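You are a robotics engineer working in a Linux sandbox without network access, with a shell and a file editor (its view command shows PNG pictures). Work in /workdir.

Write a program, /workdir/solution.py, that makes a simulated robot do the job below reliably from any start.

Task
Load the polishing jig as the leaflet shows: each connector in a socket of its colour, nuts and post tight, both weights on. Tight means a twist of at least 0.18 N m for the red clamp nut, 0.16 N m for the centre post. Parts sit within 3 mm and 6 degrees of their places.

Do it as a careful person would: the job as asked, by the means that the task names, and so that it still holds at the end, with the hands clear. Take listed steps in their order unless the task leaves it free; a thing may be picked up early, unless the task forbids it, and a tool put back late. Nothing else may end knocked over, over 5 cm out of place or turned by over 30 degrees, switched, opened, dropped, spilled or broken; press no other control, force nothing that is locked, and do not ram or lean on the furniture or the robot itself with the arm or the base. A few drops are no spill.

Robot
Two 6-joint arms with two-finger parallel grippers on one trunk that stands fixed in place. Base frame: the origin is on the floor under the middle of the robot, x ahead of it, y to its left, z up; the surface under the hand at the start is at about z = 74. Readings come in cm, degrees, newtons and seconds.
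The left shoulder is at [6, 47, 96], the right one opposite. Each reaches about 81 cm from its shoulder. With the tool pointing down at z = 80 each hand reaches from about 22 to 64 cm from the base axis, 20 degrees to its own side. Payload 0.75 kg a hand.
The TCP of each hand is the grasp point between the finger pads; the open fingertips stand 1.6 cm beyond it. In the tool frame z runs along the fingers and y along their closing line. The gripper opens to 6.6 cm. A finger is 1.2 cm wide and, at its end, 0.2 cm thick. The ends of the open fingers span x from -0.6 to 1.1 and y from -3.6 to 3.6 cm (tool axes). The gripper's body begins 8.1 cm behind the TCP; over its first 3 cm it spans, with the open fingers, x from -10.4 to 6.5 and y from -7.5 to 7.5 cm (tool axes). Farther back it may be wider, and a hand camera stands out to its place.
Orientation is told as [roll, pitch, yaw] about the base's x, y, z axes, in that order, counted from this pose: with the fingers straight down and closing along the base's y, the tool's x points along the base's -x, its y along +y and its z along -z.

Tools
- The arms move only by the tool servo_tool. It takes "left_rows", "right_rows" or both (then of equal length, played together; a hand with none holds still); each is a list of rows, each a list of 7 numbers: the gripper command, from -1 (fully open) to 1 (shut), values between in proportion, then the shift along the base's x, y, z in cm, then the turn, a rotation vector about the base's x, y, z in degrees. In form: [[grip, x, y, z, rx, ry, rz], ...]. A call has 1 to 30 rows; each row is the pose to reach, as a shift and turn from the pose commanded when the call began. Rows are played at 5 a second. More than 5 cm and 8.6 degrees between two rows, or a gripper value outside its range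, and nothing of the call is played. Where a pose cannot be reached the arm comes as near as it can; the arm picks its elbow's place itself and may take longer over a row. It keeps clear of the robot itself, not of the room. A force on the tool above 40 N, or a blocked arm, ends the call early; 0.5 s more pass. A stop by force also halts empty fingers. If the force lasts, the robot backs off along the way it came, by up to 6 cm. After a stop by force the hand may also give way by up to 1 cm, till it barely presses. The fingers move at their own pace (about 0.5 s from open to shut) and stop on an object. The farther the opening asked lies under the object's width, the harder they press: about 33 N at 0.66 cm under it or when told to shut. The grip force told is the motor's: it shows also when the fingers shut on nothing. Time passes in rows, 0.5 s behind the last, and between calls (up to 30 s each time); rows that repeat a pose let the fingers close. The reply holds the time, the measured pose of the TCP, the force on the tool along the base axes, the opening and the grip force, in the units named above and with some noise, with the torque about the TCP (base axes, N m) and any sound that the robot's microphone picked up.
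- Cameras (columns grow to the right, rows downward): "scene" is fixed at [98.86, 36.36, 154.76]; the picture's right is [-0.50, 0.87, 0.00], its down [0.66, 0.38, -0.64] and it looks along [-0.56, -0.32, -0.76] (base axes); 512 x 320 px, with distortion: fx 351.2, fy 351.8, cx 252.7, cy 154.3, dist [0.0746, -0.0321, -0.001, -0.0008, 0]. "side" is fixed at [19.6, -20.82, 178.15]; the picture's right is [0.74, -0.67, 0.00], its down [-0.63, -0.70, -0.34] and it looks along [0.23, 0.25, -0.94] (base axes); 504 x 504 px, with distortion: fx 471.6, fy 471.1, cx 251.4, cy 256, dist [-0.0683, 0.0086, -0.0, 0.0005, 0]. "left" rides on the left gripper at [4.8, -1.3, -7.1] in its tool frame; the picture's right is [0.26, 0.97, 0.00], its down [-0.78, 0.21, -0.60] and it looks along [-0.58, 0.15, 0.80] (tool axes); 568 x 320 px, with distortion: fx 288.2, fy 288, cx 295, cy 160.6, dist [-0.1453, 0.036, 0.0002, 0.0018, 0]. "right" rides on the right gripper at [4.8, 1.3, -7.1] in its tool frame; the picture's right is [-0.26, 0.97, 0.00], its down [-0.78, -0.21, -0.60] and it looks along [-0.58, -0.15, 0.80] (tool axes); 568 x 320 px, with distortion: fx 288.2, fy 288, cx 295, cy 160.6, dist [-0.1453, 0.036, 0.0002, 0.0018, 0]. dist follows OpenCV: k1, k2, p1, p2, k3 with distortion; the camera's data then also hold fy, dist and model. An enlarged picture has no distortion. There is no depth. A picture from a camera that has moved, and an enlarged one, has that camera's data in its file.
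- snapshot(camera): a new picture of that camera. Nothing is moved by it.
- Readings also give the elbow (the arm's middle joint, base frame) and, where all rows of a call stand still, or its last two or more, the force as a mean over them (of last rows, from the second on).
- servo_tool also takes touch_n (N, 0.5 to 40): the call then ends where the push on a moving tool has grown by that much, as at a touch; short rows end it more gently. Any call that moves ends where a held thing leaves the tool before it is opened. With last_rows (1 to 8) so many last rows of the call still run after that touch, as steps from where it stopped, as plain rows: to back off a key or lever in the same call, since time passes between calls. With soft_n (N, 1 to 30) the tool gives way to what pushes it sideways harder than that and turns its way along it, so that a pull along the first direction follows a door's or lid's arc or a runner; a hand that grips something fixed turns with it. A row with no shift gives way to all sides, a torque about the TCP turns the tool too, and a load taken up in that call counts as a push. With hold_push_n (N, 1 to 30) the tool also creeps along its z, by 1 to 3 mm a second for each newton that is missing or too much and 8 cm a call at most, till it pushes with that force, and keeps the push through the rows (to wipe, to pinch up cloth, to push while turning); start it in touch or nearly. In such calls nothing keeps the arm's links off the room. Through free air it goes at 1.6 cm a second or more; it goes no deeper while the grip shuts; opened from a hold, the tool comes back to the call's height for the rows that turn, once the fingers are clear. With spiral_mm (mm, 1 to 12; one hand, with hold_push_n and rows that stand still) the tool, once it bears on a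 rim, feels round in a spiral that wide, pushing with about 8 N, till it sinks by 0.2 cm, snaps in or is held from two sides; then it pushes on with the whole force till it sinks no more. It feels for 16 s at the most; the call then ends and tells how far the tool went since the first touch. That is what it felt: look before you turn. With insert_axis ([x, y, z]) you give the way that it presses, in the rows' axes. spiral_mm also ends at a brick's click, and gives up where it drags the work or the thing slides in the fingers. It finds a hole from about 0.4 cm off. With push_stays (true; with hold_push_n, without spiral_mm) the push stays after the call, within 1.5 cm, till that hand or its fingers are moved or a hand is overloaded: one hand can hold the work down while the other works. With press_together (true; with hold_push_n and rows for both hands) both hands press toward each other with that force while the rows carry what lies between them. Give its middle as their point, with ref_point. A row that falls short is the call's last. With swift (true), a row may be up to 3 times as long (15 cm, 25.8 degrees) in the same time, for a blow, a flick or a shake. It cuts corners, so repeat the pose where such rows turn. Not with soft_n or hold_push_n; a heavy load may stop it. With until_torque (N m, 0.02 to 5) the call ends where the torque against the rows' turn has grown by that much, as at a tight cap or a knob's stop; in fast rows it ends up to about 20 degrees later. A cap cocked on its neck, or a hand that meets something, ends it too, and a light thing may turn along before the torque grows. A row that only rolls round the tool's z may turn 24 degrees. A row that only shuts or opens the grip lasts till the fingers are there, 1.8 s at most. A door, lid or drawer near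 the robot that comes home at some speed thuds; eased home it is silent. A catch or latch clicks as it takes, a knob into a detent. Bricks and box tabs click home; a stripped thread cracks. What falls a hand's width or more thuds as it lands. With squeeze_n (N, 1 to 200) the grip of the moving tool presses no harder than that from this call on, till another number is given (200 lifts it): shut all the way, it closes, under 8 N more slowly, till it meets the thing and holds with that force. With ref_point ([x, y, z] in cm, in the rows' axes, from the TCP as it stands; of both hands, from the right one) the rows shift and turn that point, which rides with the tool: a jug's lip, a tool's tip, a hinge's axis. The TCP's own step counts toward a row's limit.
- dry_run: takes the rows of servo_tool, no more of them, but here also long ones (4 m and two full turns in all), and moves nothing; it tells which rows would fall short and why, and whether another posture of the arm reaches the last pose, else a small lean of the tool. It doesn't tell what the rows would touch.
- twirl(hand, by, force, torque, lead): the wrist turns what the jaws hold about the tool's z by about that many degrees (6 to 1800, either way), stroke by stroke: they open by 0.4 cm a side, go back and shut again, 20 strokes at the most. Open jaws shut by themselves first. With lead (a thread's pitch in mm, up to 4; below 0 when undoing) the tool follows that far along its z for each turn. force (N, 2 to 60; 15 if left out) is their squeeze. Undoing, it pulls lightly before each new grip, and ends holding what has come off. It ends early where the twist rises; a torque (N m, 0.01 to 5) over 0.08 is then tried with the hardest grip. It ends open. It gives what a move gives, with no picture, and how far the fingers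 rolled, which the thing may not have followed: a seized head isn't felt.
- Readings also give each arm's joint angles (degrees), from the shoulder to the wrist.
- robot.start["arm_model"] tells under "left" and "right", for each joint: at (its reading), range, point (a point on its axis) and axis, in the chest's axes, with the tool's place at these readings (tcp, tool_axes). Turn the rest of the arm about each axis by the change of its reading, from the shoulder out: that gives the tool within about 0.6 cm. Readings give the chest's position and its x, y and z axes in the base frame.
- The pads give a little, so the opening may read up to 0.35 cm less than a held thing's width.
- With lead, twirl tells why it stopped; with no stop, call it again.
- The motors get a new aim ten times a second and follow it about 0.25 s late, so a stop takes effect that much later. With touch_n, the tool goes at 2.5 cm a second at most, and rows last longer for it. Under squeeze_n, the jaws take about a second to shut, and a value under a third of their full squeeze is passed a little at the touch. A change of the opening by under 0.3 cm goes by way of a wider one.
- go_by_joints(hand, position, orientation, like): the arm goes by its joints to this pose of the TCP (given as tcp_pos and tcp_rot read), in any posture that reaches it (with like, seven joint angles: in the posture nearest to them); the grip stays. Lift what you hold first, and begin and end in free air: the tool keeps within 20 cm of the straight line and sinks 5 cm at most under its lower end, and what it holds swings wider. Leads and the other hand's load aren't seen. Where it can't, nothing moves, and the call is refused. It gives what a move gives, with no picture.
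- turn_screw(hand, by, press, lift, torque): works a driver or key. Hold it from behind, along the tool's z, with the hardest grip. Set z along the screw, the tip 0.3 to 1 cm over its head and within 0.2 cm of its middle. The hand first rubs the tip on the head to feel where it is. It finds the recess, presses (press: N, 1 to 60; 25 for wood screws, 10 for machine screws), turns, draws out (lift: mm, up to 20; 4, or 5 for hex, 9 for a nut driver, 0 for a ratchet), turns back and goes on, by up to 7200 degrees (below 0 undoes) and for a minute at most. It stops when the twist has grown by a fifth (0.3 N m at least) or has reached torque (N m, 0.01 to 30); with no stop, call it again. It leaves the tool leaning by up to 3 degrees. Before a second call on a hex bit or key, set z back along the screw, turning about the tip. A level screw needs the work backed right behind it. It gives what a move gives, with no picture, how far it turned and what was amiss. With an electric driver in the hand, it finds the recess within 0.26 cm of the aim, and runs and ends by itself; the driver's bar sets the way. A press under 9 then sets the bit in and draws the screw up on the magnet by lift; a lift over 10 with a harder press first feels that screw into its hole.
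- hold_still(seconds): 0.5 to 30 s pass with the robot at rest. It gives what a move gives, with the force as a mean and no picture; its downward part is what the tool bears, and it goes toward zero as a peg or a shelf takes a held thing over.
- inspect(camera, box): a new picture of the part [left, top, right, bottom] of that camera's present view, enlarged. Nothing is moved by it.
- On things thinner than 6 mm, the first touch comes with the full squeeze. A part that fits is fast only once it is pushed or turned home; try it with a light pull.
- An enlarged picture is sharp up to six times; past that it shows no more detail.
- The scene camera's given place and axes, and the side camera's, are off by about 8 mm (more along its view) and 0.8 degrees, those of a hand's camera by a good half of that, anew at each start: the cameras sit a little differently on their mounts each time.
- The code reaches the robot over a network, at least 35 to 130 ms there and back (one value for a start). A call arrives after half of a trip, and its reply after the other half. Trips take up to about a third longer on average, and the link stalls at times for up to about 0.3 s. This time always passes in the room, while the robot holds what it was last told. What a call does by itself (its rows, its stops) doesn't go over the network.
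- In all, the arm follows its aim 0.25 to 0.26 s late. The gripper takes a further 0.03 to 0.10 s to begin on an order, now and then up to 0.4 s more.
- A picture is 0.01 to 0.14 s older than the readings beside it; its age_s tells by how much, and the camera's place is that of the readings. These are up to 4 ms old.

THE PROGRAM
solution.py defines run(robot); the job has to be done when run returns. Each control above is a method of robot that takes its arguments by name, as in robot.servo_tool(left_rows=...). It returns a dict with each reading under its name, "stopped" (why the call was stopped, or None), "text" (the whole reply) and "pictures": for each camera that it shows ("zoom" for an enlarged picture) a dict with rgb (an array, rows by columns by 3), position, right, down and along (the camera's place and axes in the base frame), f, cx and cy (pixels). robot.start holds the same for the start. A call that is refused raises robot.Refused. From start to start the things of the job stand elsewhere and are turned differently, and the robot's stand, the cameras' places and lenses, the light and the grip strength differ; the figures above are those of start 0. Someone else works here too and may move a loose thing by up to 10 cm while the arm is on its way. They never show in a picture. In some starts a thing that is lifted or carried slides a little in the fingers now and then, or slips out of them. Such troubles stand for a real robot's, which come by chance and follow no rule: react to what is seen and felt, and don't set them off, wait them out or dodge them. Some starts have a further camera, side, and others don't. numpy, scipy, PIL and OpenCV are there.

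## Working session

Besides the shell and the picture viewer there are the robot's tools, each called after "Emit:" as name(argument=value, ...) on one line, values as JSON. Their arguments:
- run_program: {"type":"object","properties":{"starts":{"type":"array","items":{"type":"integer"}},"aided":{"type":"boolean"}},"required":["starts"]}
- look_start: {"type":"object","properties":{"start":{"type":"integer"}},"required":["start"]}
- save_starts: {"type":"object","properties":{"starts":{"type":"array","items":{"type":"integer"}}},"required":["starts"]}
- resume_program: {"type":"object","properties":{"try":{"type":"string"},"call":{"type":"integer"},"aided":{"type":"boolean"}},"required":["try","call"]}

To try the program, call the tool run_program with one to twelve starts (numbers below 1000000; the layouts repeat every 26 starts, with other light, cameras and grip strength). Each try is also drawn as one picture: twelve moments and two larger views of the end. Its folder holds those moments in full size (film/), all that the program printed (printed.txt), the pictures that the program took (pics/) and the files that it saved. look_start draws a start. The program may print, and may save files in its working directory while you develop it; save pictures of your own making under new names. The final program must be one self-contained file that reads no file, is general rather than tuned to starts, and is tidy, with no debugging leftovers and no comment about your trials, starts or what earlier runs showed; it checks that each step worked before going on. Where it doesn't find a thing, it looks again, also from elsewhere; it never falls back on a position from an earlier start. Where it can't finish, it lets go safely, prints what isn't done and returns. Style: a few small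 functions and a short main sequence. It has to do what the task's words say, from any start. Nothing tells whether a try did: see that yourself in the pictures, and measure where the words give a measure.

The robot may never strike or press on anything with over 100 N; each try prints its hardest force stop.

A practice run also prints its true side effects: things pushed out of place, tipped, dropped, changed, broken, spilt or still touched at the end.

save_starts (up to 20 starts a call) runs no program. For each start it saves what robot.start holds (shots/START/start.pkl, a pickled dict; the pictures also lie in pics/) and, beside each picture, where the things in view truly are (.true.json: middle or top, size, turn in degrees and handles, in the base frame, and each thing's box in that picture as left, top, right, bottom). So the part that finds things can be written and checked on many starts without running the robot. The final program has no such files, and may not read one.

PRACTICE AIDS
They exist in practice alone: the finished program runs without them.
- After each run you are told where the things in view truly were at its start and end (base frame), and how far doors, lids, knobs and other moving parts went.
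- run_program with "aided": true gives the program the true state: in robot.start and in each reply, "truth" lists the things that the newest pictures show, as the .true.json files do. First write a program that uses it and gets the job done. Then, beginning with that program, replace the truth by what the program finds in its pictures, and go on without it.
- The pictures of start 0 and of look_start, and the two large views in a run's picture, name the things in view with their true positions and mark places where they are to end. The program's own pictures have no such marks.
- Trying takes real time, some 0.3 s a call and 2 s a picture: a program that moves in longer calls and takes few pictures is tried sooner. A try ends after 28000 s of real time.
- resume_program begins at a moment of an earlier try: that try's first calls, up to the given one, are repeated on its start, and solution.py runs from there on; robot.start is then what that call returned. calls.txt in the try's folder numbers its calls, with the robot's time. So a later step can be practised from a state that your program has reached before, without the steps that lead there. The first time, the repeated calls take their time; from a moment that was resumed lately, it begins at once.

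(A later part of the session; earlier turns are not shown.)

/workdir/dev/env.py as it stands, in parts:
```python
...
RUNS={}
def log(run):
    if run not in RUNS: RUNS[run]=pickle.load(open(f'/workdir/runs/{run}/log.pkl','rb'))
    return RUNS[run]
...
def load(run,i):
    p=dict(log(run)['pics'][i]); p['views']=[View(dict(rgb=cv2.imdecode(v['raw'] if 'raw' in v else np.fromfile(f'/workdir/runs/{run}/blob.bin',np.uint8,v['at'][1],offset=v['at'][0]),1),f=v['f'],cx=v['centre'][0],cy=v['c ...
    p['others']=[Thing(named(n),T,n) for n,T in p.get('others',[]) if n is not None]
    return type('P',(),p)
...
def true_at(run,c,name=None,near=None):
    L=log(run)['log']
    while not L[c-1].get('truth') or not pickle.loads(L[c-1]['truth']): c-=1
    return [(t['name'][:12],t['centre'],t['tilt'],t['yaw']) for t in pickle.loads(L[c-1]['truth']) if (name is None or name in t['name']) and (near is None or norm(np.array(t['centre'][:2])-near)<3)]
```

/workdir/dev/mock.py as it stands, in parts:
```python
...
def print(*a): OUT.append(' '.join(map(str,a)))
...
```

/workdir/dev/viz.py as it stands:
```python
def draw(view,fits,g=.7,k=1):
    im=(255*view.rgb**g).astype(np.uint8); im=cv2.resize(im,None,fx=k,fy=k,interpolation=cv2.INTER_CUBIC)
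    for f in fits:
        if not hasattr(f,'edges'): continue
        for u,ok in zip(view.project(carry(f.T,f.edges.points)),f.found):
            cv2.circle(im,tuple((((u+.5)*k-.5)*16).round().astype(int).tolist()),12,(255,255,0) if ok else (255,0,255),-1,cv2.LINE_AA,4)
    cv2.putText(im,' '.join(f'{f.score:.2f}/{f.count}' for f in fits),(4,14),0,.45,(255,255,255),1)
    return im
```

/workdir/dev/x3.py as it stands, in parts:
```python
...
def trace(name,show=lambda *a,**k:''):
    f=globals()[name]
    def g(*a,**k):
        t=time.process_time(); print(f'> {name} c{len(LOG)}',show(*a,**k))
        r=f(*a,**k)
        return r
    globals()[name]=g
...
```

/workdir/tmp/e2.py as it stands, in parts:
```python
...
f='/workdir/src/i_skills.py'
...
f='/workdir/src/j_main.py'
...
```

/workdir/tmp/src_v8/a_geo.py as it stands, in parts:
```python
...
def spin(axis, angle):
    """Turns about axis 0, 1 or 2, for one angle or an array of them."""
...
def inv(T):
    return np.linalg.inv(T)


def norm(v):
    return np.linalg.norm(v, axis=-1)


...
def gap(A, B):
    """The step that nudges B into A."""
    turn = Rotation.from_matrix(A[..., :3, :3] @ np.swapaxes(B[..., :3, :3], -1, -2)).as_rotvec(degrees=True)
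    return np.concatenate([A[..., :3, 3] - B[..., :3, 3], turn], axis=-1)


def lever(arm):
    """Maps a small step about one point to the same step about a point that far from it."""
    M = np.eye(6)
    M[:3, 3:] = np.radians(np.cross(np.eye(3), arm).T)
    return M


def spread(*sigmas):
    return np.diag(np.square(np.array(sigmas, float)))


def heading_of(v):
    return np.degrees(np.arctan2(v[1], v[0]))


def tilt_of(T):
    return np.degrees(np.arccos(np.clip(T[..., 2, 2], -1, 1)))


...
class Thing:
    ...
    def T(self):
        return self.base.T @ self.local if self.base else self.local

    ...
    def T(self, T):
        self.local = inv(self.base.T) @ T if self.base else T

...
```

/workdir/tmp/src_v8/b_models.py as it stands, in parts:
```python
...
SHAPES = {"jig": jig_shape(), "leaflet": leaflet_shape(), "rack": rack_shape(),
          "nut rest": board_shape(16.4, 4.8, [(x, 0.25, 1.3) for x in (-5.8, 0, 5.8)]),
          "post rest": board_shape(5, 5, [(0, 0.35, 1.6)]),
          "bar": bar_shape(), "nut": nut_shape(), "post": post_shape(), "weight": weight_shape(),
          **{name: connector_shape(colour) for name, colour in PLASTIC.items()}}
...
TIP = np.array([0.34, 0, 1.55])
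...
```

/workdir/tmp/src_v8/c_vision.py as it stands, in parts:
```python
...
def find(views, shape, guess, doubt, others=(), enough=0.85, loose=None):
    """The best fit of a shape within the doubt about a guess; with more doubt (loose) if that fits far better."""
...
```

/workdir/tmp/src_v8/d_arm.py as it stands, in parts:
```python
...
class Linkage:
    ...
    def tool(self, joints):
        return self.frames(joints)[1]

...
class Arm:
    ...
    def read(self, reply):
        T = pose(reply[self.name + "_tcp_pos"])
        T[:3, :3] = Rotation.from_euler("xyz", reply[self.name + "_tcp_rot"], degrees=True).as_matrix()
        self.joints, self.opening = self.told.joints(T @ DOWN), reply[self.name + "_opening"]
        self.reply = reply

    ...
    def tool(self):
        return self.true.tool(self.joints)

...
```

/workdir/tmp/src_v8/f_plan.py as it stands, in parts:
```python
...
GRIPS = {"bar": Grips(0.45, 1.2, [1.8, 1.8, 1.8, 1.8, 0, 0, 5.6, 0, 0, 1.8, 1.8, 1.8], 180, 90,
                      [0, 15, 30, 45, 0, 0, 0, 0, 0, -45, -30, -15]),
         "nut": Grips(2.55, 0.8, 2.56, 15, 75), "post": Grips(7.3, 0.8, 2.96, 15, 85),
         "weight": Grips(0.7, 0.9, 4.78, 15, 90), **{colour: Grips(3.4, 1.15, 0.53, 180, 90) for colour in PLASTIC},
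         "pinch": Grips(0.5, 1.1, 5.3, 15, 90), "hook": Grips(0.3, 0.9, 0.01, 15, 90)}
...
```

```bash
cd /workdir && cat > tmp/f6.py <<'E'
exec(open('/workdir/dev/env.py').read())
def slip(tool,hold,*s):
    axes = lever(tool[:3, :3] @ (hold[:3, 3] - TIP)) @ np.kron(np.eye(2), tool[:3, :3]); return axes @ spread(*s) @ axes.T
def feel(views,s,guess,firm,L,others):
    best=None
    for twist in (0,-18,18,-36,36):
        fit=find(views,s,guess@spin(2,twist),firm,others,0.7,L)
        if best is None or fit.score>best.score+0.1: best=fit; tw=twist
        if best.score>0.7: break
    return best,tw
out=[]
for d in sorted(glob.glob('/workdir/runs/03[13]_*'))[int(sys.argv[1])::2]:
    run=d.split('/')[-1]; P=log(run)['pics']
    for i,q in enumerate(P):
        if i>2 and 'fit' in q and len(q['views'])==2 and P[i-1].get('shape')=='jig' and P[i-2].get('shape')==q['shape'] and P[i-2]['log']==q['log']-1 and q['score']<0.75:
            a,b=load(run,i-2),load(run,i); tool=a.others[0].T; s=SHAPES[q['shape']]; L=slip(tool,inv(tool)@a.guess,0.3,0.1,0.3,5,8,6)
            t=time.time(); f,tw=feel(b.views,s,a.guess,a.doubt,L,a.others)
            nm={'bar':'clamp bar','nut':'red clamp','post':'centre','weight':'ring'}.get(q['shape'],q['shape'])
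            c=[x for x in true_at(run,q['log']) if x[0].startswith(nm) and norm(np.array(x[1][:2])-f.T[:2,3])<3]; c=max(c,key=lambda x:x[1][2]) if c else None
            ye=lambda T:(heading_of(T[:,0])-c[3]+45)%90-45 if c else 0
            print(run,i,q['shape'],f'old {b.score:.2f}/{b.count} new {f.score:.2f}/{f.count} tw {tw} d',gap(f.T,b.fit),f'yawerr {ye(b.fit):.0f}->{ye(f.T):.0f} tilt {c and c[2]} {tilt_of(b.fit):.0f}->{tilt_of(f.T):.0f} {time.time()-t:.1f}s',flush=True)
    RUNS.clear()
E
(OMP_NUM_THREADS=1 timeout 560 python3 tmp/f6.py 0 > tmp/f6_0.txt & OMP_NUM_THREADS=1 timeout 560 python3 tmp/f6.py 1 > tmp/f6_1.txt; wait); wc -l tmp/f6_*.txt; cat tmp/f6_*.txt | cut -c1-170 | head -150
```

```text
  117 tmp/f6_0.txt
   45 tmp/f6_1.txt
  162 total
031_start18 146 beige old 0.71/307 new 0.69/307 tw 0 d [-0.01  0.   -0.01  0.15  0.25  0.02] yawerr -1->-1 tilt 1 0->1 4.7s
031_start18 149 beige old 0.74/303 new 0.73/304 tw 0 d [-0.    0.   -0.    0.08  0.09 -0.13] yawerr -0->-1 tilt 1 0->0 0.5s
031_start18 155 beige old 0.68/217 new 0.72/215 tw 0 d [ 0.03 -0.03  0.04 -0.94 -1.2  -0.31] yawerr -0->-1 tilt 0 1->1 0.7s
031_start18 171 teal old 0.73/263 new 0.73/266 tw 0 d [-0.    0.   -0.    0.06  0.06  0.13] yawerr -0->0 tilt 0 0->0 0.5s
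031_start18 238 bar old 0.75/392 new 0.75/388 tw 0 d [ 0.18 -0.09 -0.09 -2.68  0.99 -0.31] yawerr -0->-1 tilt 1 4->1 0.6s
031_start18 241 bar old 0.69/375 new 0.69/375 tw 0 d [-0.    0.    0.    0.15 -0.07  0.01] yawerr -1->-1 tilt 3 2->2 5.2s
031_start18 295 nut old 0.60/365 new 0.62/366 tw 0 d [-0.03 -0.01 -0.07 -0.65  1.32  0.01] yawerr 40->40 tilt 0 2->0 4.8s
031_start18 329 nut old 0.60/443 new 0.59/444 tw 0 d [-0. -0.  0. -0.  0.  0.] yawerr -40->-40 tilt 0 1->1 5.5s
031_start18 332 nut old 0.72/353 new 0.72/351 tw 0 d [-0.    0.    0.    0.02 -0.01  0.  ] yawerr -40->-40 tilt 0 1->1 0.7s
031_start18 414 weight old 0.74/240 new 0.75/240 tw 0 d [-0.   -0.01  0.   -0.02  0.02 -0.01] yawerr 6->6 tilt 0 0->0 0.7s
031_start21 337 nut old 0.65/403 new 0.65/404 tw 0 d [-0.    0.    0.    0.01 -0.02 -0.  ] yawerr -3->-3 tilt 0 0->0 5.0s
031_start21 368 post old 0.75/634 new 0.75/637 tw 0 d [ 0.    0.   -0.    0.01 -0.    0.  ] yawerr 3->3 tilt 0 1->1 0.7s
031_start43 173 beige old 0.71/327 new 0.70/334 tw 0 d [-0.01  0.02  0.01  0.08 -0.01  0.14] yawerr -1->-0 tilt 1 1->1 0.6s
031_start43 229 teal old 0.75/373 new 0.75/375 tw 0 d [-0.   -0.01  0.04 -0.6   0.12  0.44] yawerr -4->-4 tilt 1 1->1 0.7s
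031_start43 307 nut old 0.72/474 new 0.71/474 tw 0 d [-0.    0.    0.    0.    0.02  0.  ] yawerr 35->35 tilt 0 0->0 0.6s
031_start43 310 nut old 0.66/470 new 0.65/471 tw 0 d [-0.   -0.    0.   -0.02  0.02 -0.01] yawerr 36->36 tilt 0 1->1 4.7s
031_start60 287 nut old 0.70/332 new 0.71/336 tw 0 d [ 0.    0.01 -0.   -0.01 -0.    0.01] yawerr 40->40 tilt 0 0->0 0.6s
031_start60 290 nut old 0.73/363 new 0.74/364 tw 0 d [-0. -0.  0.  0.  0.  0.] yawerr 38->38 tilt 0 1->1 0.7s
031_start60 357 nut old 0.74/464 new 0.74/467 tw 0 d [-0.   -0.    0.    0.02 -0.01 -0.  ] yawerr -41->-41 tilt 0 0->0 0.8s
031_start60 360 nut old 0.62/461 new 0.62/462 tw 0 d [-0.   -0.    0.    0.   -0.02 -0.  ] yawerr -40->-40 tilt 0 0->0 5.2s
031_start60 363 nut old 0.74/394 new 0.74/391 tw 0 d [-0.    0.    0.   -0.01 -0.03 -0.01] yawerr -39->-39 tilt 0 0->0 0.7s
033_start103 189 teal old 0.68/328 new 0.67/285 tw 0 d [-0.    0.   -0.    0.05  0.08  0.31] yawerr 2->2 tilt 1 1->1 4.1s
033_start103 192 teal old 0.64/269 new 0.77/269 tw 0 d [-0.19  0.07 -0.4   4.68 10.73 -2.17] yawerr 2->-0 tilt 1 12->0 0.7s
033_start103 195 teal old 0.67/344 new 0.67/341 tw 0 d [ 0.27 -0.15  0.04 -3.01 -5.1   0.5 ] yawerr 2->2 tilt 0 7->13 4.9s
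033_start103 349 nut old 0.74/428 new 0.74/427 tw 0 d [ 0.    0.    0.    0.03 -0.03 -0.  ] yawerr 32->32 tilt 5 5->5 0.6s
033_start111 184 bar old 0.73/428 new 0.73/428 tw 0 d [ 0.   -0.   -0.   -0.    0.02  0.  ] yawerr -0->-0 tilt 1 1->1 0.5s
033_start111 187 bar old 0.73/429 new 0.73/429 tw 0 d [-0. -0. -0.  0. -0. -0.] yawerr -0->-0 tilt 0 0->0 0.4s
033_start111 190 bar old 0.70/429 new 0.70/429 tw 0 d [ 0.   -0.   -0.   -0.   -0.01 -0.  ] yawerr 0->0 tilt 0 0->0 4.1s
033_start111 193 bar old 0.72/427 new 0.72/427 tw 0 d [ 0. -0. -0. -0. -0.  0.] yawerr 0->0 tilt 1 1->1 0.4s
033_start111 218 bar old 0.66/394 new 0.66/394 tw 0 d [ 0. -0.  0.  0. -0. -0.] yawerr 0->0 tilt 0 0->0 4.5s
033_start111 232 nut old 0.75/437 new 0.74/437 tw 0 d [-0.   -0.    0.   -0.01 -0.   -0.  ] yawerr -22->-22 tilt 0 1->1 0.6s
033_start111 235 nut old 0.70/435 new 0.69/435 tw 0 d [-0.   -0.    0.   -0.   -0.02  0.  ] yawerr -22->-22 tilt 0 0->0 4.1s
033_start111 309 nut old 0.63/435 new 0.64/435 tw 0 d [-0. -0.  0.  0. -0. -0.] yawerr 34->34 tilt 0 0->0 4.6s
033_start111 312 nut old 0.68/393 new 0.69/392 tw 0 d [-0.   -0.    0.   -0.01 -0.01  0.  ] yawerr 33->33 tilt 0 0->0 4.2s
033_start114 149 beige old 0.39/303 new 0.77/367 tw 0 d [ 0.11  0.05 -0.47 -4.57  4.77 -3.39] yawerr 5->1 tilt 2 5->2 0.2s
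033_start114 152 beige old 0.49/311 new 0.72/290 tw -18 d [ 0.64  0.39 -0.8  -1.63 -2.94 -5.28] yawerr 6->0 tilt 11 12->10 1.4s
033_start114 155 beige old 0.43/324 new 0.66/286 tw 0 d [ 0.76  0.43 -0.16  0.28 -1.91  0.45] yawerr 6->7 tilt 11 12->10 3.7s
033_start114 158 beige old 0.45/242 new 0.79/336 tw 0 d [ 0.79  0.44 -0.61 -0.65 -2.59 -7.95] yawerr 6->-2 tilt 1 2->1 0.6s
033_start114 161 beige old 0.49/308 new 0.84/342 tw -18 d [ 0.74  0.47 -0.57 -0.06 -1.17 -7.28] yawerr 5->-2 tilt 1 0->1 1.5s
033_start114 164 beige old 0.55/293 new 0.85/322 tw 0 d [ 0.77  0.49 -0.62 -0.22 -2.   -7.41] yawerr 6->-2 tilt 0 2->0 0.7s
033_start114 167 beige old 0.40/303 new 0.87/343 tw -18 d [ 0.86  0.6  -0.63  1.09 -1.9  -8.95] yawerr 7->-2 tilt 0 2->0 1.7s
033_start114 170 beige old 0.53/280 new 0.75/322 tw 0 d [ 0.67  0.43 -0.57 -0.98  1.02 -8.1 ] yawerr 7->-1 tilt 3 4->3 0.8s
033_start114 173 beige old 0.48/332 new 0.83/340 tw 0 d [ 0.77  0.51 -0.64 -1.17  1.98 -8.56] yawerr 8->-1 tilt 3 5->3 0.8s
033_start114 176 beige old 0.50/294 new 0.86/373 tw 0 d [ 0.62  0.42 -0.77 -3.37  3.43 -7.38] yawerr 7->-0 tilt 6 1->6 0.8s
033_start114 179 beige old 0.47/300 new 0.60/310 tw 0 d [ 0.49  0.33 -0.24 -5.08  6.42 -5.34] yawerr 6->1 tilt 7 3->6 4.1s
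033_start114 182 beige old 0.55/296 new 0.62/374 tw 0 d [ 0.52  0.31 -0.77 -5.06  4.01 -3.59] yawerr 6->2 tilt 10 3->10 3.7s
033_start114 185 beige old 0.49/290 new 0.51/295 tw 0 d [ 0.03  0.03 -0.04  0.84 -1.02  0.08] yawerr 7->7 tilt 10 2->1 4.0s
033_start114 188 beige old 0.51/283 new 0.84/366 tw 0 d [ 0.36  0.24 -0.59 -5.71  6.26 -6.46] yawerr 6->-0 tilt 9 1->8 0.8s
033_start114 191 beige old 0.47/291 new 0.86/370 tw -18 d [ 0.38  0.24 -0.61 -5.21  5.14 -7.  ] yawerr 7->-0 tilt 9 1->8 1.4s
033_start114 194 beige old 0.55/283 new 0.55/282 tw 0 d [ 0.   -0.   -0.   -0.05  0.02 -0.  ] yawerr 7->7 tilt 8 1->1 3.8s
033_start114 197 beige old 0.47/286 new 0.91/374 tw 0 d [ 0.37  0.24 -0.56 -5.17  4.83 -7.  ] yawerr 6->-1 tilt 8 0->7 0.6s
033_start114 200 beige old 0.49/274 new 0.65/340 tw 0 d [ 0.44  0.24 -0.32 -4.09  5.95 -0.13] yawerr 8->8 tilt 8 1->7 3.8s
033_start114 203 beige old 0.45/281 new 0.89/328 tw 0 d [ 0.39  0.24 -0.55 -4.96  4.42 -7.53] yawerr 8->0 tilt 8 1->7 0.7s
033_start114 206 beige old 0.51/274 new 0.54/276 tw 0 d [ 0.01  0.01  0.    0.99 -1.55 -0.05] yawerr 7->6 tilt 7 1->1 3.8s
033_start114 209 beige old 0.44/295 new 0.88/372 tw 0 d [ 0.33  0.19 -0.48 -5.65  5.8  -7.29] yawerr 7->-0 tilt 7 1->7 0.7s
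033_start114 212 beige old 0.40/281 new 0.69/303 tw 18 d [ 0.31  0.19 -0.31 -5.43  5.19 -6.93] yawerr 7->0 tilt 7 1->7 3.9s
033_start114 215 beige old 0.46/294 new 0.90/341 tw 0 d [ 0.37  0.22 -0.52 -5.91  5.89 -7.52] yawerr 8->0 tilt 7 2->7 0.6s
033_start114 218 beige old 0.43/268 new 0.86/357 tw -18 d [ 0.3   0.17 -0.6  -6.24  5.76 -6.72] yawerr 7->-0 tilt 9 1->8 1.4s
033_start114 221 beige old 0.48/294 new 0.88/376 tw -18 d [ 0.34  0.21 -0.53 -5.67  6.17 -6.87] yawerr 6->-1 tilt 9 1->8 1.5s
033_start114 224 beige old 0.46/282 new 0.84/362 tw -18 d [ 0.33  0.19 -0.52 -6.1   5.11 -6.55] yawerr 7->-0 tilt 10 1->8 1.7s
033_start114 227 beige old 0.49/288 new 0.76/366 tw 0 d [ 0.36  0.23 -0.5  -4.52  5.18 -5.66] yawerr 7->1 tilt 10 2->9 0.7s
033_start114 230 beige old 0.42/265 new 0.82/319 tw -18 d [ 0.29  0.17 -0.61 -5.93  6.78 -6.16] yawerr 8->1 tilt 9 2->7 1.5s
033_start114 233 beige old 0.46/277 new 0.88/366 tw 0 d [ 0.39  0.24 -0.54 -5.12  4.56 -7.2 ] yawerr 7->0 tilt 9 1->8 0.7s
033_start114 236 beige old 0.41/266 new 0.82/313 tw -18 d [ 0.39  0.28 -0.51 -3.69  4.54 -6.31] yawerr 7->0 tilt 8 1->7 1.4s
033_start114 239 beige old 0.46/278 new 0.86/368 tw 0 d [ 0.4   0.24 -0.55 -5.19  4.67 -6.95] yawerr 7->-0 tilt 8 0->7 0.6s
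033_start114 242 beige old 0.48/275 new 0.62/381 tw -18 d [ 0.38  0.22 -0.51 -3.67  7.68 -2.34] yawerr 7->4 tilt 8 2->7 3.8s
033_start114 245 beige old 0.51/288 new 0.90/374 tw 0 d [ 0.38  0.24 -0.53 -5.37  5.7  -6.67] yawerr 6->-1 tilt 8 1->7 0.7s
033_start114 248 beige old 0.47/274 new 0.86/352 tw 0 d [ 0.38  0.25 -0.5  -5.04  5.24 -7.  ] yawerr 6->-1 tilt 8 1->8 0.8s
033_start114 251 beige old 0.43/287 new 0.86/337 tw 0 d [ 0.36  0.22 -0.49 -5.07  4.59 -7.33] yawerr 7->-0 tilt 8 1->7 0.7s
033_start114 283 beige old 0.56/274 new 0.79/317 tw 0 d [ 0.35  0.21 -0.8  -4.63  4.39 -6.11] yawerr 6->-0 tilt 3 3->4 0.6s
033_start114 286 beige old 0.47/276 new 0.69/254 tw 0 d [ 0.34  0.23 -0.31 -4.45  3.96 -6.95] yawerr 6->-2 tilt 6 1->6 3.6s
033_start114 289 beige old 0.41/303 new 0.87/340 tw 18 d [ 0.49  0.33 -0.69 -2.45  0.44 -6.71] yawerr 6->-1 tilt 6 4->5 2.2s
033_start114 292 beige old 0.47/273 new 0.61/264 tw 18 d [ 0.41  0.24 -0.19 -2.51  4.82  1.32] yawerr 5->6 tilt 6 0->6 3.8s
033_start114 295 beige old 0.51/265 new 0.90/306 tw -18 d [ 0.35  0.23 -0.82 -3.02  2.75 -6.48] yawerr 6->-0 tilt 6 1->5 1.5s
033_start114 298 beige old 0.50/269 new 0.83/331 tw -18 d [ 0.32  0.23 -0.69 -3.35  3.03 -5.74] yawerr 6->0 tilt 8 3->7 1.5s
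033_start114 301 beige old 0.44/265 new 0.88/333 tw -18 d [ 0.34  0.23 -0.73 -4.06  3.15 -7.01] yawerr 8->1 tilt 8 2->8 1.3s
033_start114 304 beige old 0.51/260 new 0.83/294 tw -18 d [ 0.37  0.27 -0.71 -3.05  3.9  -5.93] yawerr 6->0 tilt 5 0->5 1.3s
033_start114 307 beige old 0.48/268 new 0.81/243 tw 18 d [ 0.52  0.35 -0.66 -2.71  1.15 -7.78] yawerr 7->-1 tilt 5 2->5 2.2s
033_start114 310 beige old 0.50/258 new 0.71/252 tw 0 d [ 0.43  0.3  -0.42 -3.68  3.86 -7.05] yawerr 7->-0 tilt 5 1->4 0.6s
033_start114 313 beige old 0.53/266 new 0.88/291 tw 0 d [ 0.4   0.28 -0.71 -4.05  4.5  -7.02] yawerr 7->-0 tilt 5 1->5 0.8s
033_start114 316 beige old 0.49/263 new 0.82/293 tw -18 d [ 0.4   0.28 -0.7  -3.71  3.93 -6.53] yawerr 7->1 tilt 7 1->6 1.4s
033_start114 319 beige old 0.51/264 new 0.91/294 tw 0 d [ 0.39  0.26 -0.71 -4.32  4.21 -6.71] yawerr 7->0 tilt 7 0->6 0.8s
033_start114 322 beige old 0.48/259 new 0.85/324 tw -18 d [ 0.4   0.27 -0.68 -3.59  4.11 -6.39] yawerr 7->0 tilt 7 1->6 1.2s
033_start114 325 beige old 0.50/264 new 0.71/338 tw -18 d [ 0.36  0.24 -0.67 -1.69  5.86 -3.61] yawerr 7->3 tilt 7 0->6 1.5s
033_start114 328 beige old 0.57/262 new 0.73/296 tw 0 d [ 0.42  0.28 -0.44 -4.69  4.05 -7.51] yawerr 7->-0 tilt 7 0->6 0.7s
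033_start114 331 beige old 0.51/262 new 0.72/344 tw 0 d [ 0.39  0.27 -0.72 -3.59  5.87 -6.11] yawerr 7->1 tilt 7 1->6 0.7s
033_start114 334 beige old 0.40/263 new 0.76/319 tw -18 d [ 0.21  0.13 -0.65 -7.07  7.77 -6.67] yawerr 7->0 tilt 11 1->11 1.5s
033_start114 337 beige old 0.49/270 new 0.62/335 tw -18 d [ 0.36  0.27 -0.68 -2.76  6.21 -4.14] yawerr 7->3 tilt 11 3->10 3.8s
033_start114 340 beige old 0.53/259 new 0.70/334 tw 0 d [ 0.45  0.27 -0.7  -3.61  6.08 -0.3 ] yawerr 7->7 tilt 9 1->8 0.6s
033_start114 343 beige old 0.50/264 new 0.91/334 tw 0 d [ 0.37  0.24 -0.62 -5.2   4.76 -7.01] yawerr 7->-0 tilt 9 1->8 0.7s
033_start114 346 beige old 0.52/258 new 0.81/318 tw -18 d [ 0.37  0.25 -0.57 -4.46  3.96 -7.05] yawerr 8->0 tilt 9 1->7 1.4s
033_start114 349 beige old 0.50/265 new 0.95/332 tw 0 d [ 0.39  0.24 -0.62 -5.66  4.67 -7.06] yawerr 7->-0 tilt 9 1->8 0.7s
033_start114 352 beige old 0.43/246 new 0.81/320 tw 0 d [ 0.27  0.15 -0.61 -7.16  7.11 -7.42] yawerr 7->-1 tilt 8 2->8 0.7s
033_start114 355 beige old 0.51/267 new 0.89/335 tw 0 d [ 0.41  0.26 -0.64 -5.28  5.11 -7.14] yawerr 7->-0 tilt 8 0->7 0.8s
033_start114 358 beige old 0.53/257 new 0.70/342 tw 0 d [ 0.46  0.28 -0.67 -3.73  6.11 -1.75] yawerr 7->5 tilt 8 1->7 0.7s
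033_start114 361 beige old 0.54/265 new 0.93/336 tw 0 d [ 0.4   0.26 -0.64 -5.51  5.4  -7.11] yawerr 7->-0 tilt 8 1->7 0.6s
033_start114 364 beige old 0.53/251 new 0.87/323 tw -18 d [ 0.44  0.28 -0.65 -5.66  4.64 -7.92] yawerr 7->-1 tilt 8 1->8 1.4s
033_start114 367 beige old 0.47/266 new 0.88/299 tw 0 d [ 0.36  0.23 -0.54 -4.77  4.16 -6.74] yawerr 7->1 tilt 8 0->7 0.7s
033_start114 370 beige old 0.52/245 new 0.80/277 tw -18 d [ 0.45  0.29 -0.62 -4.49  4.44 -7.32] yawerr 7->-0 tilt 7 1->5 1.6s
033_start114 373 beige old 0.49/254 new 0.91/300 tw 0 d [ 0.39  0.24 -0.57 -4.95  4.44 -7.48] yawerr 7->-0 tilt 7 1->6 0.6s
033_start114 376 beige old 0.49/260 new 0.69/343 tw -18 d [ 0.37  0.2  -0.51 -3.21  5.07  0.23] yawerr 6->7 tilt 8 1->7 3.7s
033_start114 379 beige old 0.46/268 new 0.85/343 tw 0 d [ 0.33  0.21 -0.5  -4.84  4.32 -6.91] yawerr 7->-0 tilt 8 1->7 0.7s
033_start114 382 beige old 0.43/246 new 0.84/281 tw 0 d [ 0.34  0.17 -0.48 -5.48  3.88 -7.65] yawerr 7->-1 tilt 7 0->7 0.7s
033_start114 385 beige old 0.44/257 new 0.91/294 tw 0 d [ 0.37  0.21 -0.52 -5.04  4.23 -7.17] yawerr 7->-0 tilt 7 1->6 0.6s
033_start114 517 teal old 0.65/204 new 0.66/203 tw 0 d [-0.01  0.01 -0.    0.21  0.23  0.6 ] yawerr 1->1 tilt 2 2->2 3.5s
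033_start117 165 teal old 0.73/332 new 0.69/299 tw 0 d [ 0.07  0.05  0.02  0.27 -1.33  6.64] yawerr -5->1 tilt 0 1->0 3.4s
033_start117 249 nut old 0.75/395 new 0.66/398 tw 0 d [-0.06 -0.07  0.03 -0.17  0.1  -0.17] yawerr 26->26 tilt 0 0->1 2.9s
033_start117 252 nut old 0.68/361 new 0.69/362 tw 0 d [-0.   -0.    0.   -0.01 -0.02  0.  ] yawerr 26->26 tilt 0 1->0 3.8s
033_start117 323 nut old 0.63/477 new 0.63/477 tw 0 d [-0.   -0.    0.   -0.02 -0.02  0.  ] yawerr 41->41 tilt 0 0->0 4.7s
033_start117 326 nut old 0.58/372 new 0.63/374 tw 0 d [ 0.02  0.    0.12 -0.45 -2.17 -0.18] yawerr 42->42 tilt 0 2->1 4.3s
033_start117 392 weight old 0.73/350 new 0.72/350 tw 0 d [-0. -0.  0. -0. -0. -0.] yawerr -6->-6 tilt 0 0->0 0.5s
033_start117 406 weight old 0.70/292 new 0.70/292 tw 0 d [-0.  0. -0.  0.  0. -0.] yawerr -37->-37 tilt 0 1->1 0.7s
033_start117 409 weight old 0.71/296 new 0.73/302 tw 0 d [-0.01 -0.01  0.01 -0.07  0.1   0.02] yawerr -38->-38 tilt 1 1->1 0.6s
033_start119 159 beige old 0.74/329 new 0.75/306 tw 0 d [ 0.    0.    0.01  0.12  0.   -0.35] yawerr -1->-1 tilt 1 1->1 0.4s
033_start119 212 beige old 0.72/337 new 0.70/335 tw 0 d [-0.    0.    0.   -0.04  0.01 -0.51] yawerr -1->-1 tilt 2 2->2 0.5s
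033_start119 215 beige old 0.69/264 new 0.68/263 tw 0 d [ 0.    0.   -0.    0.    0.03 -1.89] yawerr 0->-1 tilt 0 0->0 3.3s
033_start119 445 nut old 0.63/380 new 0.62/382 tw 0 d [ 0.    0.   -0.    0.03 -0.03  0.01] yawerr 14->14 tilt 0 0->0 3.9s
031_start20 131 beige old 0.73/329 new 0.73/328 tw 0 d [ 0.    0.   -0.   -0.14 -0.    0.06] yawerr 1->1 tilt 2 1->0 0.6s
031_start20 134 beige old 0.74/238 new 0.72/239 tw 0 d [ 0.    0.01 -0.01  0.24 -0.02 -0.16] yawerr 0->0 tilt 2 2->2 0.6s
031_start20 241 nut old 0.73/317 new 0.73/317 tw 0 d [-0. -0. -0. -0.  0.  0.] yawerr -31->-31 tilt 0 1->1 0.7s
031_start20 315 nut old 0.72/362 new 0.73/362 tw 0 d [-0.   -0.    0.    0.   -0.01  0.  ] yawerr 27->27 tilt 0 0->0 0.8s
031_start20 397 weight old 0.73/279 new 0.74/282 tw 0 d [-0. -0.  0. -0.  0. -0.] yawerr -18->-18 tilt 1 1->1 0.7s
031_start24 369 nut old 0.74/435 new 0.73/438 tw 0 d [-0.    0.    0.   -0.01 -0.02  0.  ] yawerr -13->-13 tilt 0 1->1 0.6s
031_start24 451 weight old 0.69/287 new 0.67/287 tw 0 d [-0.01 -0.    0.01 -0.    0.01 -0.01] yawerr -22->-23 tilt 1 1->1 4.4s
031_start55 204 blue old 0.67/374 new 0.69/371 tw 0 d [ 0.02 -0.    0.04 -0.15 -1.   -0.38] yawerr -1->-1 tilt 1 4->3 4.1s
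031_start55 288 teal old 0.71/159 new 0.71/158 tw 0 d [-0.    0.    0.   -0.05 -0.07 -0.18] yawerr 1->1 tilt 1 0->0 0.3s
031_start55 304 teal old 0.69/225 new 0.77/223 tw 0 d [ 0.02 -0.02  0.12 -0.55 -1.13 -0.6 ] yawerr 1->-0 tilt 0 0->2 0.8s
031_start9 387 weight old 0.71/371 new 0.69/371 tw 0 d [-0.   -0.    0.01  0.02 -0.02 -0.01] yawerr 0->0 tilt None 2->2 4.5s
031_start9 390 weight old 0.71/370 new 0.72/370 tw 0 d [-0.   -0.01  0.01 -0.05  0.01  0.01] yawerr 0->0 tilt None 1->1 0.7s
031_start9 393 weight old 0.70/372 new 0.65/372 tw 0 d [ 0.01  0.01 -0.    0.3  -0.29  0.03] yawerr -9->-9 tilt 10 11->10 5.4s
031_start9 407 weight old 0.73/293 new 0.73/293 tw 0 d [ 0. -0. -0. -0. -0. -0.] yawerr 0->0 tilt None 1->1 0.7s
033_start110 98 blue old 0.72/229 new 0.71/228 tw 0 d [-0.   -0.   -0.   -0.08  0.07  0.05] yawerr -4->-4 tilt 0 1->1 0.5s
033_start110 351 post old 0.64/615 new 0.68/614 tw 0 d [ 0.01  0.02 -0.04  0.27 -0.11 -0.03] yawerr 5->5 tilt 0 1->1 5.8s
033_start110 354 post old 0.70/568 new 0.70/566 tw 0 d [ 0.    0.    0.01  0.03 -0.01  0.03] yawerr 4->4 tilt 0 0->0 5.6s
033_start110 357 post old 0.73/562 new 0.73/564 tw 0 d [-0.   -0.    0.   -0.    0.02 -0.03] yawerr 4->4 tilt 0 0->0 0.8s
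033_start113 259 nut old 0.70/313 new 0.70/313 tw 0 d [-0.   -0.    0.    0.01 -0.01  0.  ] yawerr 0->0 tilt None 0->0 3.5s
033_start113 262 nut old 0.61/440 new 0.62/441 tw 0 d [-0.   -0.    0.    0.01 -0.    0.  ] yawerr 0->0 tilt None 0->0 4.9s
033_start118 130 beige old 0.51/281 new 0.83/259 tw -18 d [ -0.08  -0.22   0.05  -2.23   0.16 -24.69] yawerr 27->2 tilt 2 2->1 0.9s
033_start118 133 beige old 0.67/243 new 0.84/263 tw -18 d [ -0.19  -0.5    0.01  -5.11   1.94 -23.03] yawerr 26->3 tilt 3 3->3 1.0s
033_start118 136 beige old 0.55/254 new 0.89/280 tw 0 d [ -0.12  -0.32   0.12  -1.22  -0.65 -24.86] yawerr 27->2 tilt 4 2->3 0.9s
033_start118 139 beige old 0.51/240 new 0.80/269 tw -18 d [ -0.25  -0.67   0.1   -8.41   3.73 -23.22] yawerr 25->2 tilt 3 8->1 1.6s
033_start118 142 beige old 0.51/258 new 0.90/278 tw -36 d [ -0.11  -0.28   0.13  -0.98  -0.34 -24.57] yawerr 25->-0 tilt 3 1->2 3.2s
033_start118 145 beige old 0.63/198 new 0.80/250 tw 0 d [ -0.18  -0.48   0.05  -4.92   1.88 -22.18] yawerr 24->2 tilt 2 4->1 0.7s
033_start118 148 beige old 0.52/265 new 0.88/281 tw 0 d [ -0.1   -0.29   0.19  -0.68  -0.75 -21.83] yawerr 23->1 tilt 2 0->1 0.4s
033_start118 151 beige old 0.59/217 new 0.79/274 tw 0 d [ -0.19  -0.5    0.03  -5.01   2.49 -24.42] yawerr 25->1 tilt 2 5->1 0.8s
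033_start118 154 beige old 0.62/258 new 0.87/267 tw 0 d [ -0.11  -0.32   0.03  -3.33   1.18 -19.97] yawerr 20->-0 tilt 2 3->1 0.4s
033_start118 157 beige old 0.51/239 new 0.78/261 tw 0 d [ -0.17  -0.48   0.18  -6.03   1.65 -16.5 ] yawerr 18->2 tilt 4 3->3 0.8s
033_start118 160 beige old 0.53/299 new 0.88/280 tw 0 d [ -0.09  -0.26   0.09  -1.65  -0.4  -16.85] yawerr 18->1 tilt 4 1->3 0.5s
033_start118 163 beige old 0.55/238 new 0.73/269 tw -18 d [ -0.05  -0.19   0.17  -0.94  -0.34 -12.76] yawerr 14->1 tilt 3 2->1 1.1s
033_start118 207 teal old 0.74/246 new 0.75/245 tw 0 d [ 0.   -0.    0.01 -0.05 -0.13  0.18] yawerr -0->0 tilt 0 0->0 0.6s
```

```bash
cd /workdir && cat > tmp/f7.py <<'E'
exec(open('/workdir/tmp/f6.py').read().split('out=[]')[0])
for d in sorted(glob.glob('/workdir/runs/03[13]_*'))[int(sys.argv[1])::2]:
    run=d.split('/')[-1]; P=log(run)['pics']
    for i,q in enumerate(P[:-1]):
        if 'fit' in q and len(q['views'])==1 and q['shape'] in GRIPS and abs(np.trace(q['doubt'][3:,3:])-6.75)<.01 and not (P[i+1].get('shape')=='jig' and P[i+1]['log']==q['log']+1) and q['score']<0.75:
            a=b=load(run,i); tool=a.others[0].T; s=SHAPES[q['shape']]; L=slip(tool,inv(tool)@a.guess,0.3,0.1,0.3,5,8,6)
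            t=time.time(); f,tw=feel(b.views,s,a.guess,a.doubt,L,a.others)
            nm={'bar':'clamp bar','nut':'red clamp','post':'centre','weight':'ring'}.get(q['shape'],q['shape'])
            c=[x for x in true_at(run,q['log']) if x[0].startswith(nm) and norm(np.array(x[1][:2])-f.T[:2,3])<3]; c=max(c,key=lambda x:x[1][2]) if c else None
            ye=lambda T:(heading_of(T[:,0])-c[3]+45)%90-45 if c else 0
            print(run,i,q['shape'],f'old {b.score:.2f}/{b.count} new {f.score:.2f}/{f.count} tw {tw} d',gap(f.T,b.fit),f'yawerr {ye(b.fit):.0f}->{ye(f.T):.0f} tilt {c and c[2]} {tilt_of(b.fit):.0f}->{tilt_of(f.T):.0f} {time.time()-t:.1f}s',flush=True)
    RUNS.clear()
E
(OMP_NUM_THREADS=1 timeout 560 python3 tmp/f7.py 0 > tmp/f7_0.txt & OMP_NUM_THREADS=1 timeout 560 python3 tmp/f7.py 1 > tmp/f7_1.txt; wait); wc -l tmp/f7_*.txt; cat tmp/f7_*.txt | cut -c1-170 | head -70
```

```text
  22 tmp/f7_0.txt
  13 tmp/f7_1.txt
  35 total
031_start18 392 weight old 0.66/195 new 0.66/195 tw 0 d [0. 0. 0. 0. 0. 0.] yawerr 18->18 tilt 0 1->1 1.8s
031_start21 397 weight old 0.68/192 new 0.68/192 tw 0 d [0. 0. 0. 0. 0. 0.] yawerr 8->8 tilt 0 0->0 1.7s
031_start21 411 weight old 0.70/193 new 0.70/194 tw 0 d [-0.  0.  0.  0.  0. -0.] yawerr 4->4 tilt 0 0->0 0.2s
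031_start43 499 weight old 0.74/189 new 0.74/189 tw 0 d [0. 0. 0. 0. 0. 0.] yawerr 41->41 tilt 1 1->1 0.3s
031_start43 513 weight old 0.72/196 new 0.72/196 tw 0 d [0. 0. 0. 0. 0. 0.] yawerr -12->-12 tilt 0 0->0 0.3s
031_start60 126 beige old 0.71/136 new 0.71/136 tw 0 d [0. 0. 0. 0. 0. 0.] yawerr -0->-0 tilt 3 0->0 0.2s
031_start60 132 beige old 0.73/137 new 0.73/137 tw 0 d [0. 0. 0. 0. 0. 0.] yawerr -2->-2 tilt 2 2->2 0.3s
031_start60 153 beige old 0.73/112 new 0.73/112 tw 0 d [0. 0. 0. 0. 0. 0.] yawerr -2->-2 tilt 3 1->1 0.2s
031_start60 159 beige old 0.75/95 new 0.75/95 tw 0 d [0. 0. 0. 0. 0. 0.] yawerr -1->-1 tilt 3 1->1 0.3s
031_start60 209 teal old 0.72/134 new 0.72/134 tw 0 d [0. 0. 0. 0. 0. 0.] yawerr -2->-2 tilt 1 0->0 0.3s
031_start60 437 weight old 0.75/199 new 0.75/199 tw 0 d [ 0.  0. -0. -0.  0. -0.] yawerr 31->31 tilt 0 0->0 0.3s
033_start103 412 weight old 0.72/190 new 0.72/190 tw 0 d [-0. -0.  0. -0.  0.  0.] yawerr 37->37 tilt 0 0->0 0.2s
033_start111 372 weight old 0.74/177 new 0.74/177 tw 0 d [0. 0. 0. 0. 0. 0.] yawerr 29->29 tilt 0 0->0 0.4s
033_start111 386 weight old 0.72/196 new 0.72/196 tw 0 d [0. 0. 0. 0. 0. 0.] yawerr 42->42 tilt 0 0->0 0.3s
033_start114 100 weight old 0.70/192 new 0.70/192 tw 0 d [ 0. -0.  0. -0. -0. -0.] yawerr 26->26 tilt 0 0->0 0.3s
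033_start114 252 beige old 0.64/196 new 0.80/167 tw -18 d [-0.13 -0.22 -0.32  4.67 -1.14 -6.74] yawerr 7->0 tilt 8 1->5 0.7s
033_start114 386 beige old 0.65/183 new 0.83/156 tw -18 d [-0.1  -0.15 -0.25  3.21 -0.23 -6.04] yawerr 8->2 tilt 7 1->3 0.7s
033_start114 738 weight old 0.70/195 new 0.69/196 tw 0 d [-0. -0.  0. -0.  0.  0.] yawerr 26->26 tilt 0 0->0 1.7s
033_start117 157 teal old 0.74/202 new 0.85/182 tw 0 d [-0.03  0.02  0.02 -0.61  0.24 -3.11] yawerr -2->-5 tilt 0 1->2 0.3s
033_start117 387 weight old 0.69/193 new 0.69/193 tw 0 d [0. 0. 0. 0. 0. 0.] yawerr -6->-6 tilt 0 0->0 1.5s
033_start117 401 weight old 0.73/192 new 0.73/193 tw 0 d [ 0. -0. -0. -0. -0.  0.] yawerr -37->-37 tilt 0 1->1 0.2s
033_start119 505 weight old 0.60/187 new 0.59/187 tw 0 d [-0.   -0.    0.   -0.02 -0.21 -0.02] yawerr -39->-39 tilt 0 1->1 1.6s
031_start20 375 weight old 0.72/186 new 0.71/188 tw 0 d [-0. -0.  0. -0. -0. -0.] yawerr 14->14 tilt 0 0->0 0.3s
031_start24 432 weight old 0.70/193 new 0.70/193 tw 0 d [0. 0. 0. 0. 0. 0.] yawerr 20->20 tilt 0 0->0 1.3s
031_start24 446 weight old 0.69/196 new 0.69/196 tw 0 d [0. 0. 0. 0. 0. 0.] yawerr -29->-29 tilt 0 0->0 1.7s
031_start9 382 weight old 0.73/195 new 0.73/195 tw 0 d [0. 0. 0. 0. 0. 0.] yawerr 0->0 tilt None 1->1 0.3s
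031_start9 402 weight old 0.67/195 new 0.67/195 tw 0 d [0. 0. 0. 0. 0. 0.] yawerr 0->0 tilt None 0->0 1.7s
033_start110 391 weight old 0.60/190 new 0.60/190 tw 0 d [0. 0. 0. 0. 0. 0.] yawerr 31->31 tilt 1 1->1 1.5s
033_start110 405 weight old 0.74/195 new 0.74/195 tw 0 d [0. 0. 0. 0. 0. 0.] yawerr -11->-11 tilt 0 1->1 0.3s
033_start113 129 beige old 0.75/190 new 0.75/190 tw 0 d [ 0.    0.   -0.    0.   -0.01  0.06] yawerr 1->1 tilt 1 1->1 0.2s
033_start116 369 weight old 0.73/194 new 0.73/194 tw 0 d [0. 0. 0. 0. 0. 0.] yawerr -32->-32 tilt 0 1->1 0.2s
033_start118 435 weight old 0.72/195 new 0.72/195 tw 0 d [0. 0. 0. 0. 0. 0.] yawerr 16->16 tilt 0 0->0 0.2s
033_start118 449 weight old 0.71/194 new 0.70/195 tw 0 d [ 0. -0.  0.  0.  0. -0.] yawerr 21->21 tilt 0 0->0 0.3s
033_start120 449 weight old 0.71/197 new 0.71/197 tw 0 d [0. 0. 0. 0. 0. 0.] yawerr 0->0 tilt None 0->0 0.3s
033_start120 475 weight old 0.72/193 new 0.72/193 tw 0 d [0. 0. 0. 0. 0. 0.] yawerr 0->0 tilt None 1->1 0.3s
```

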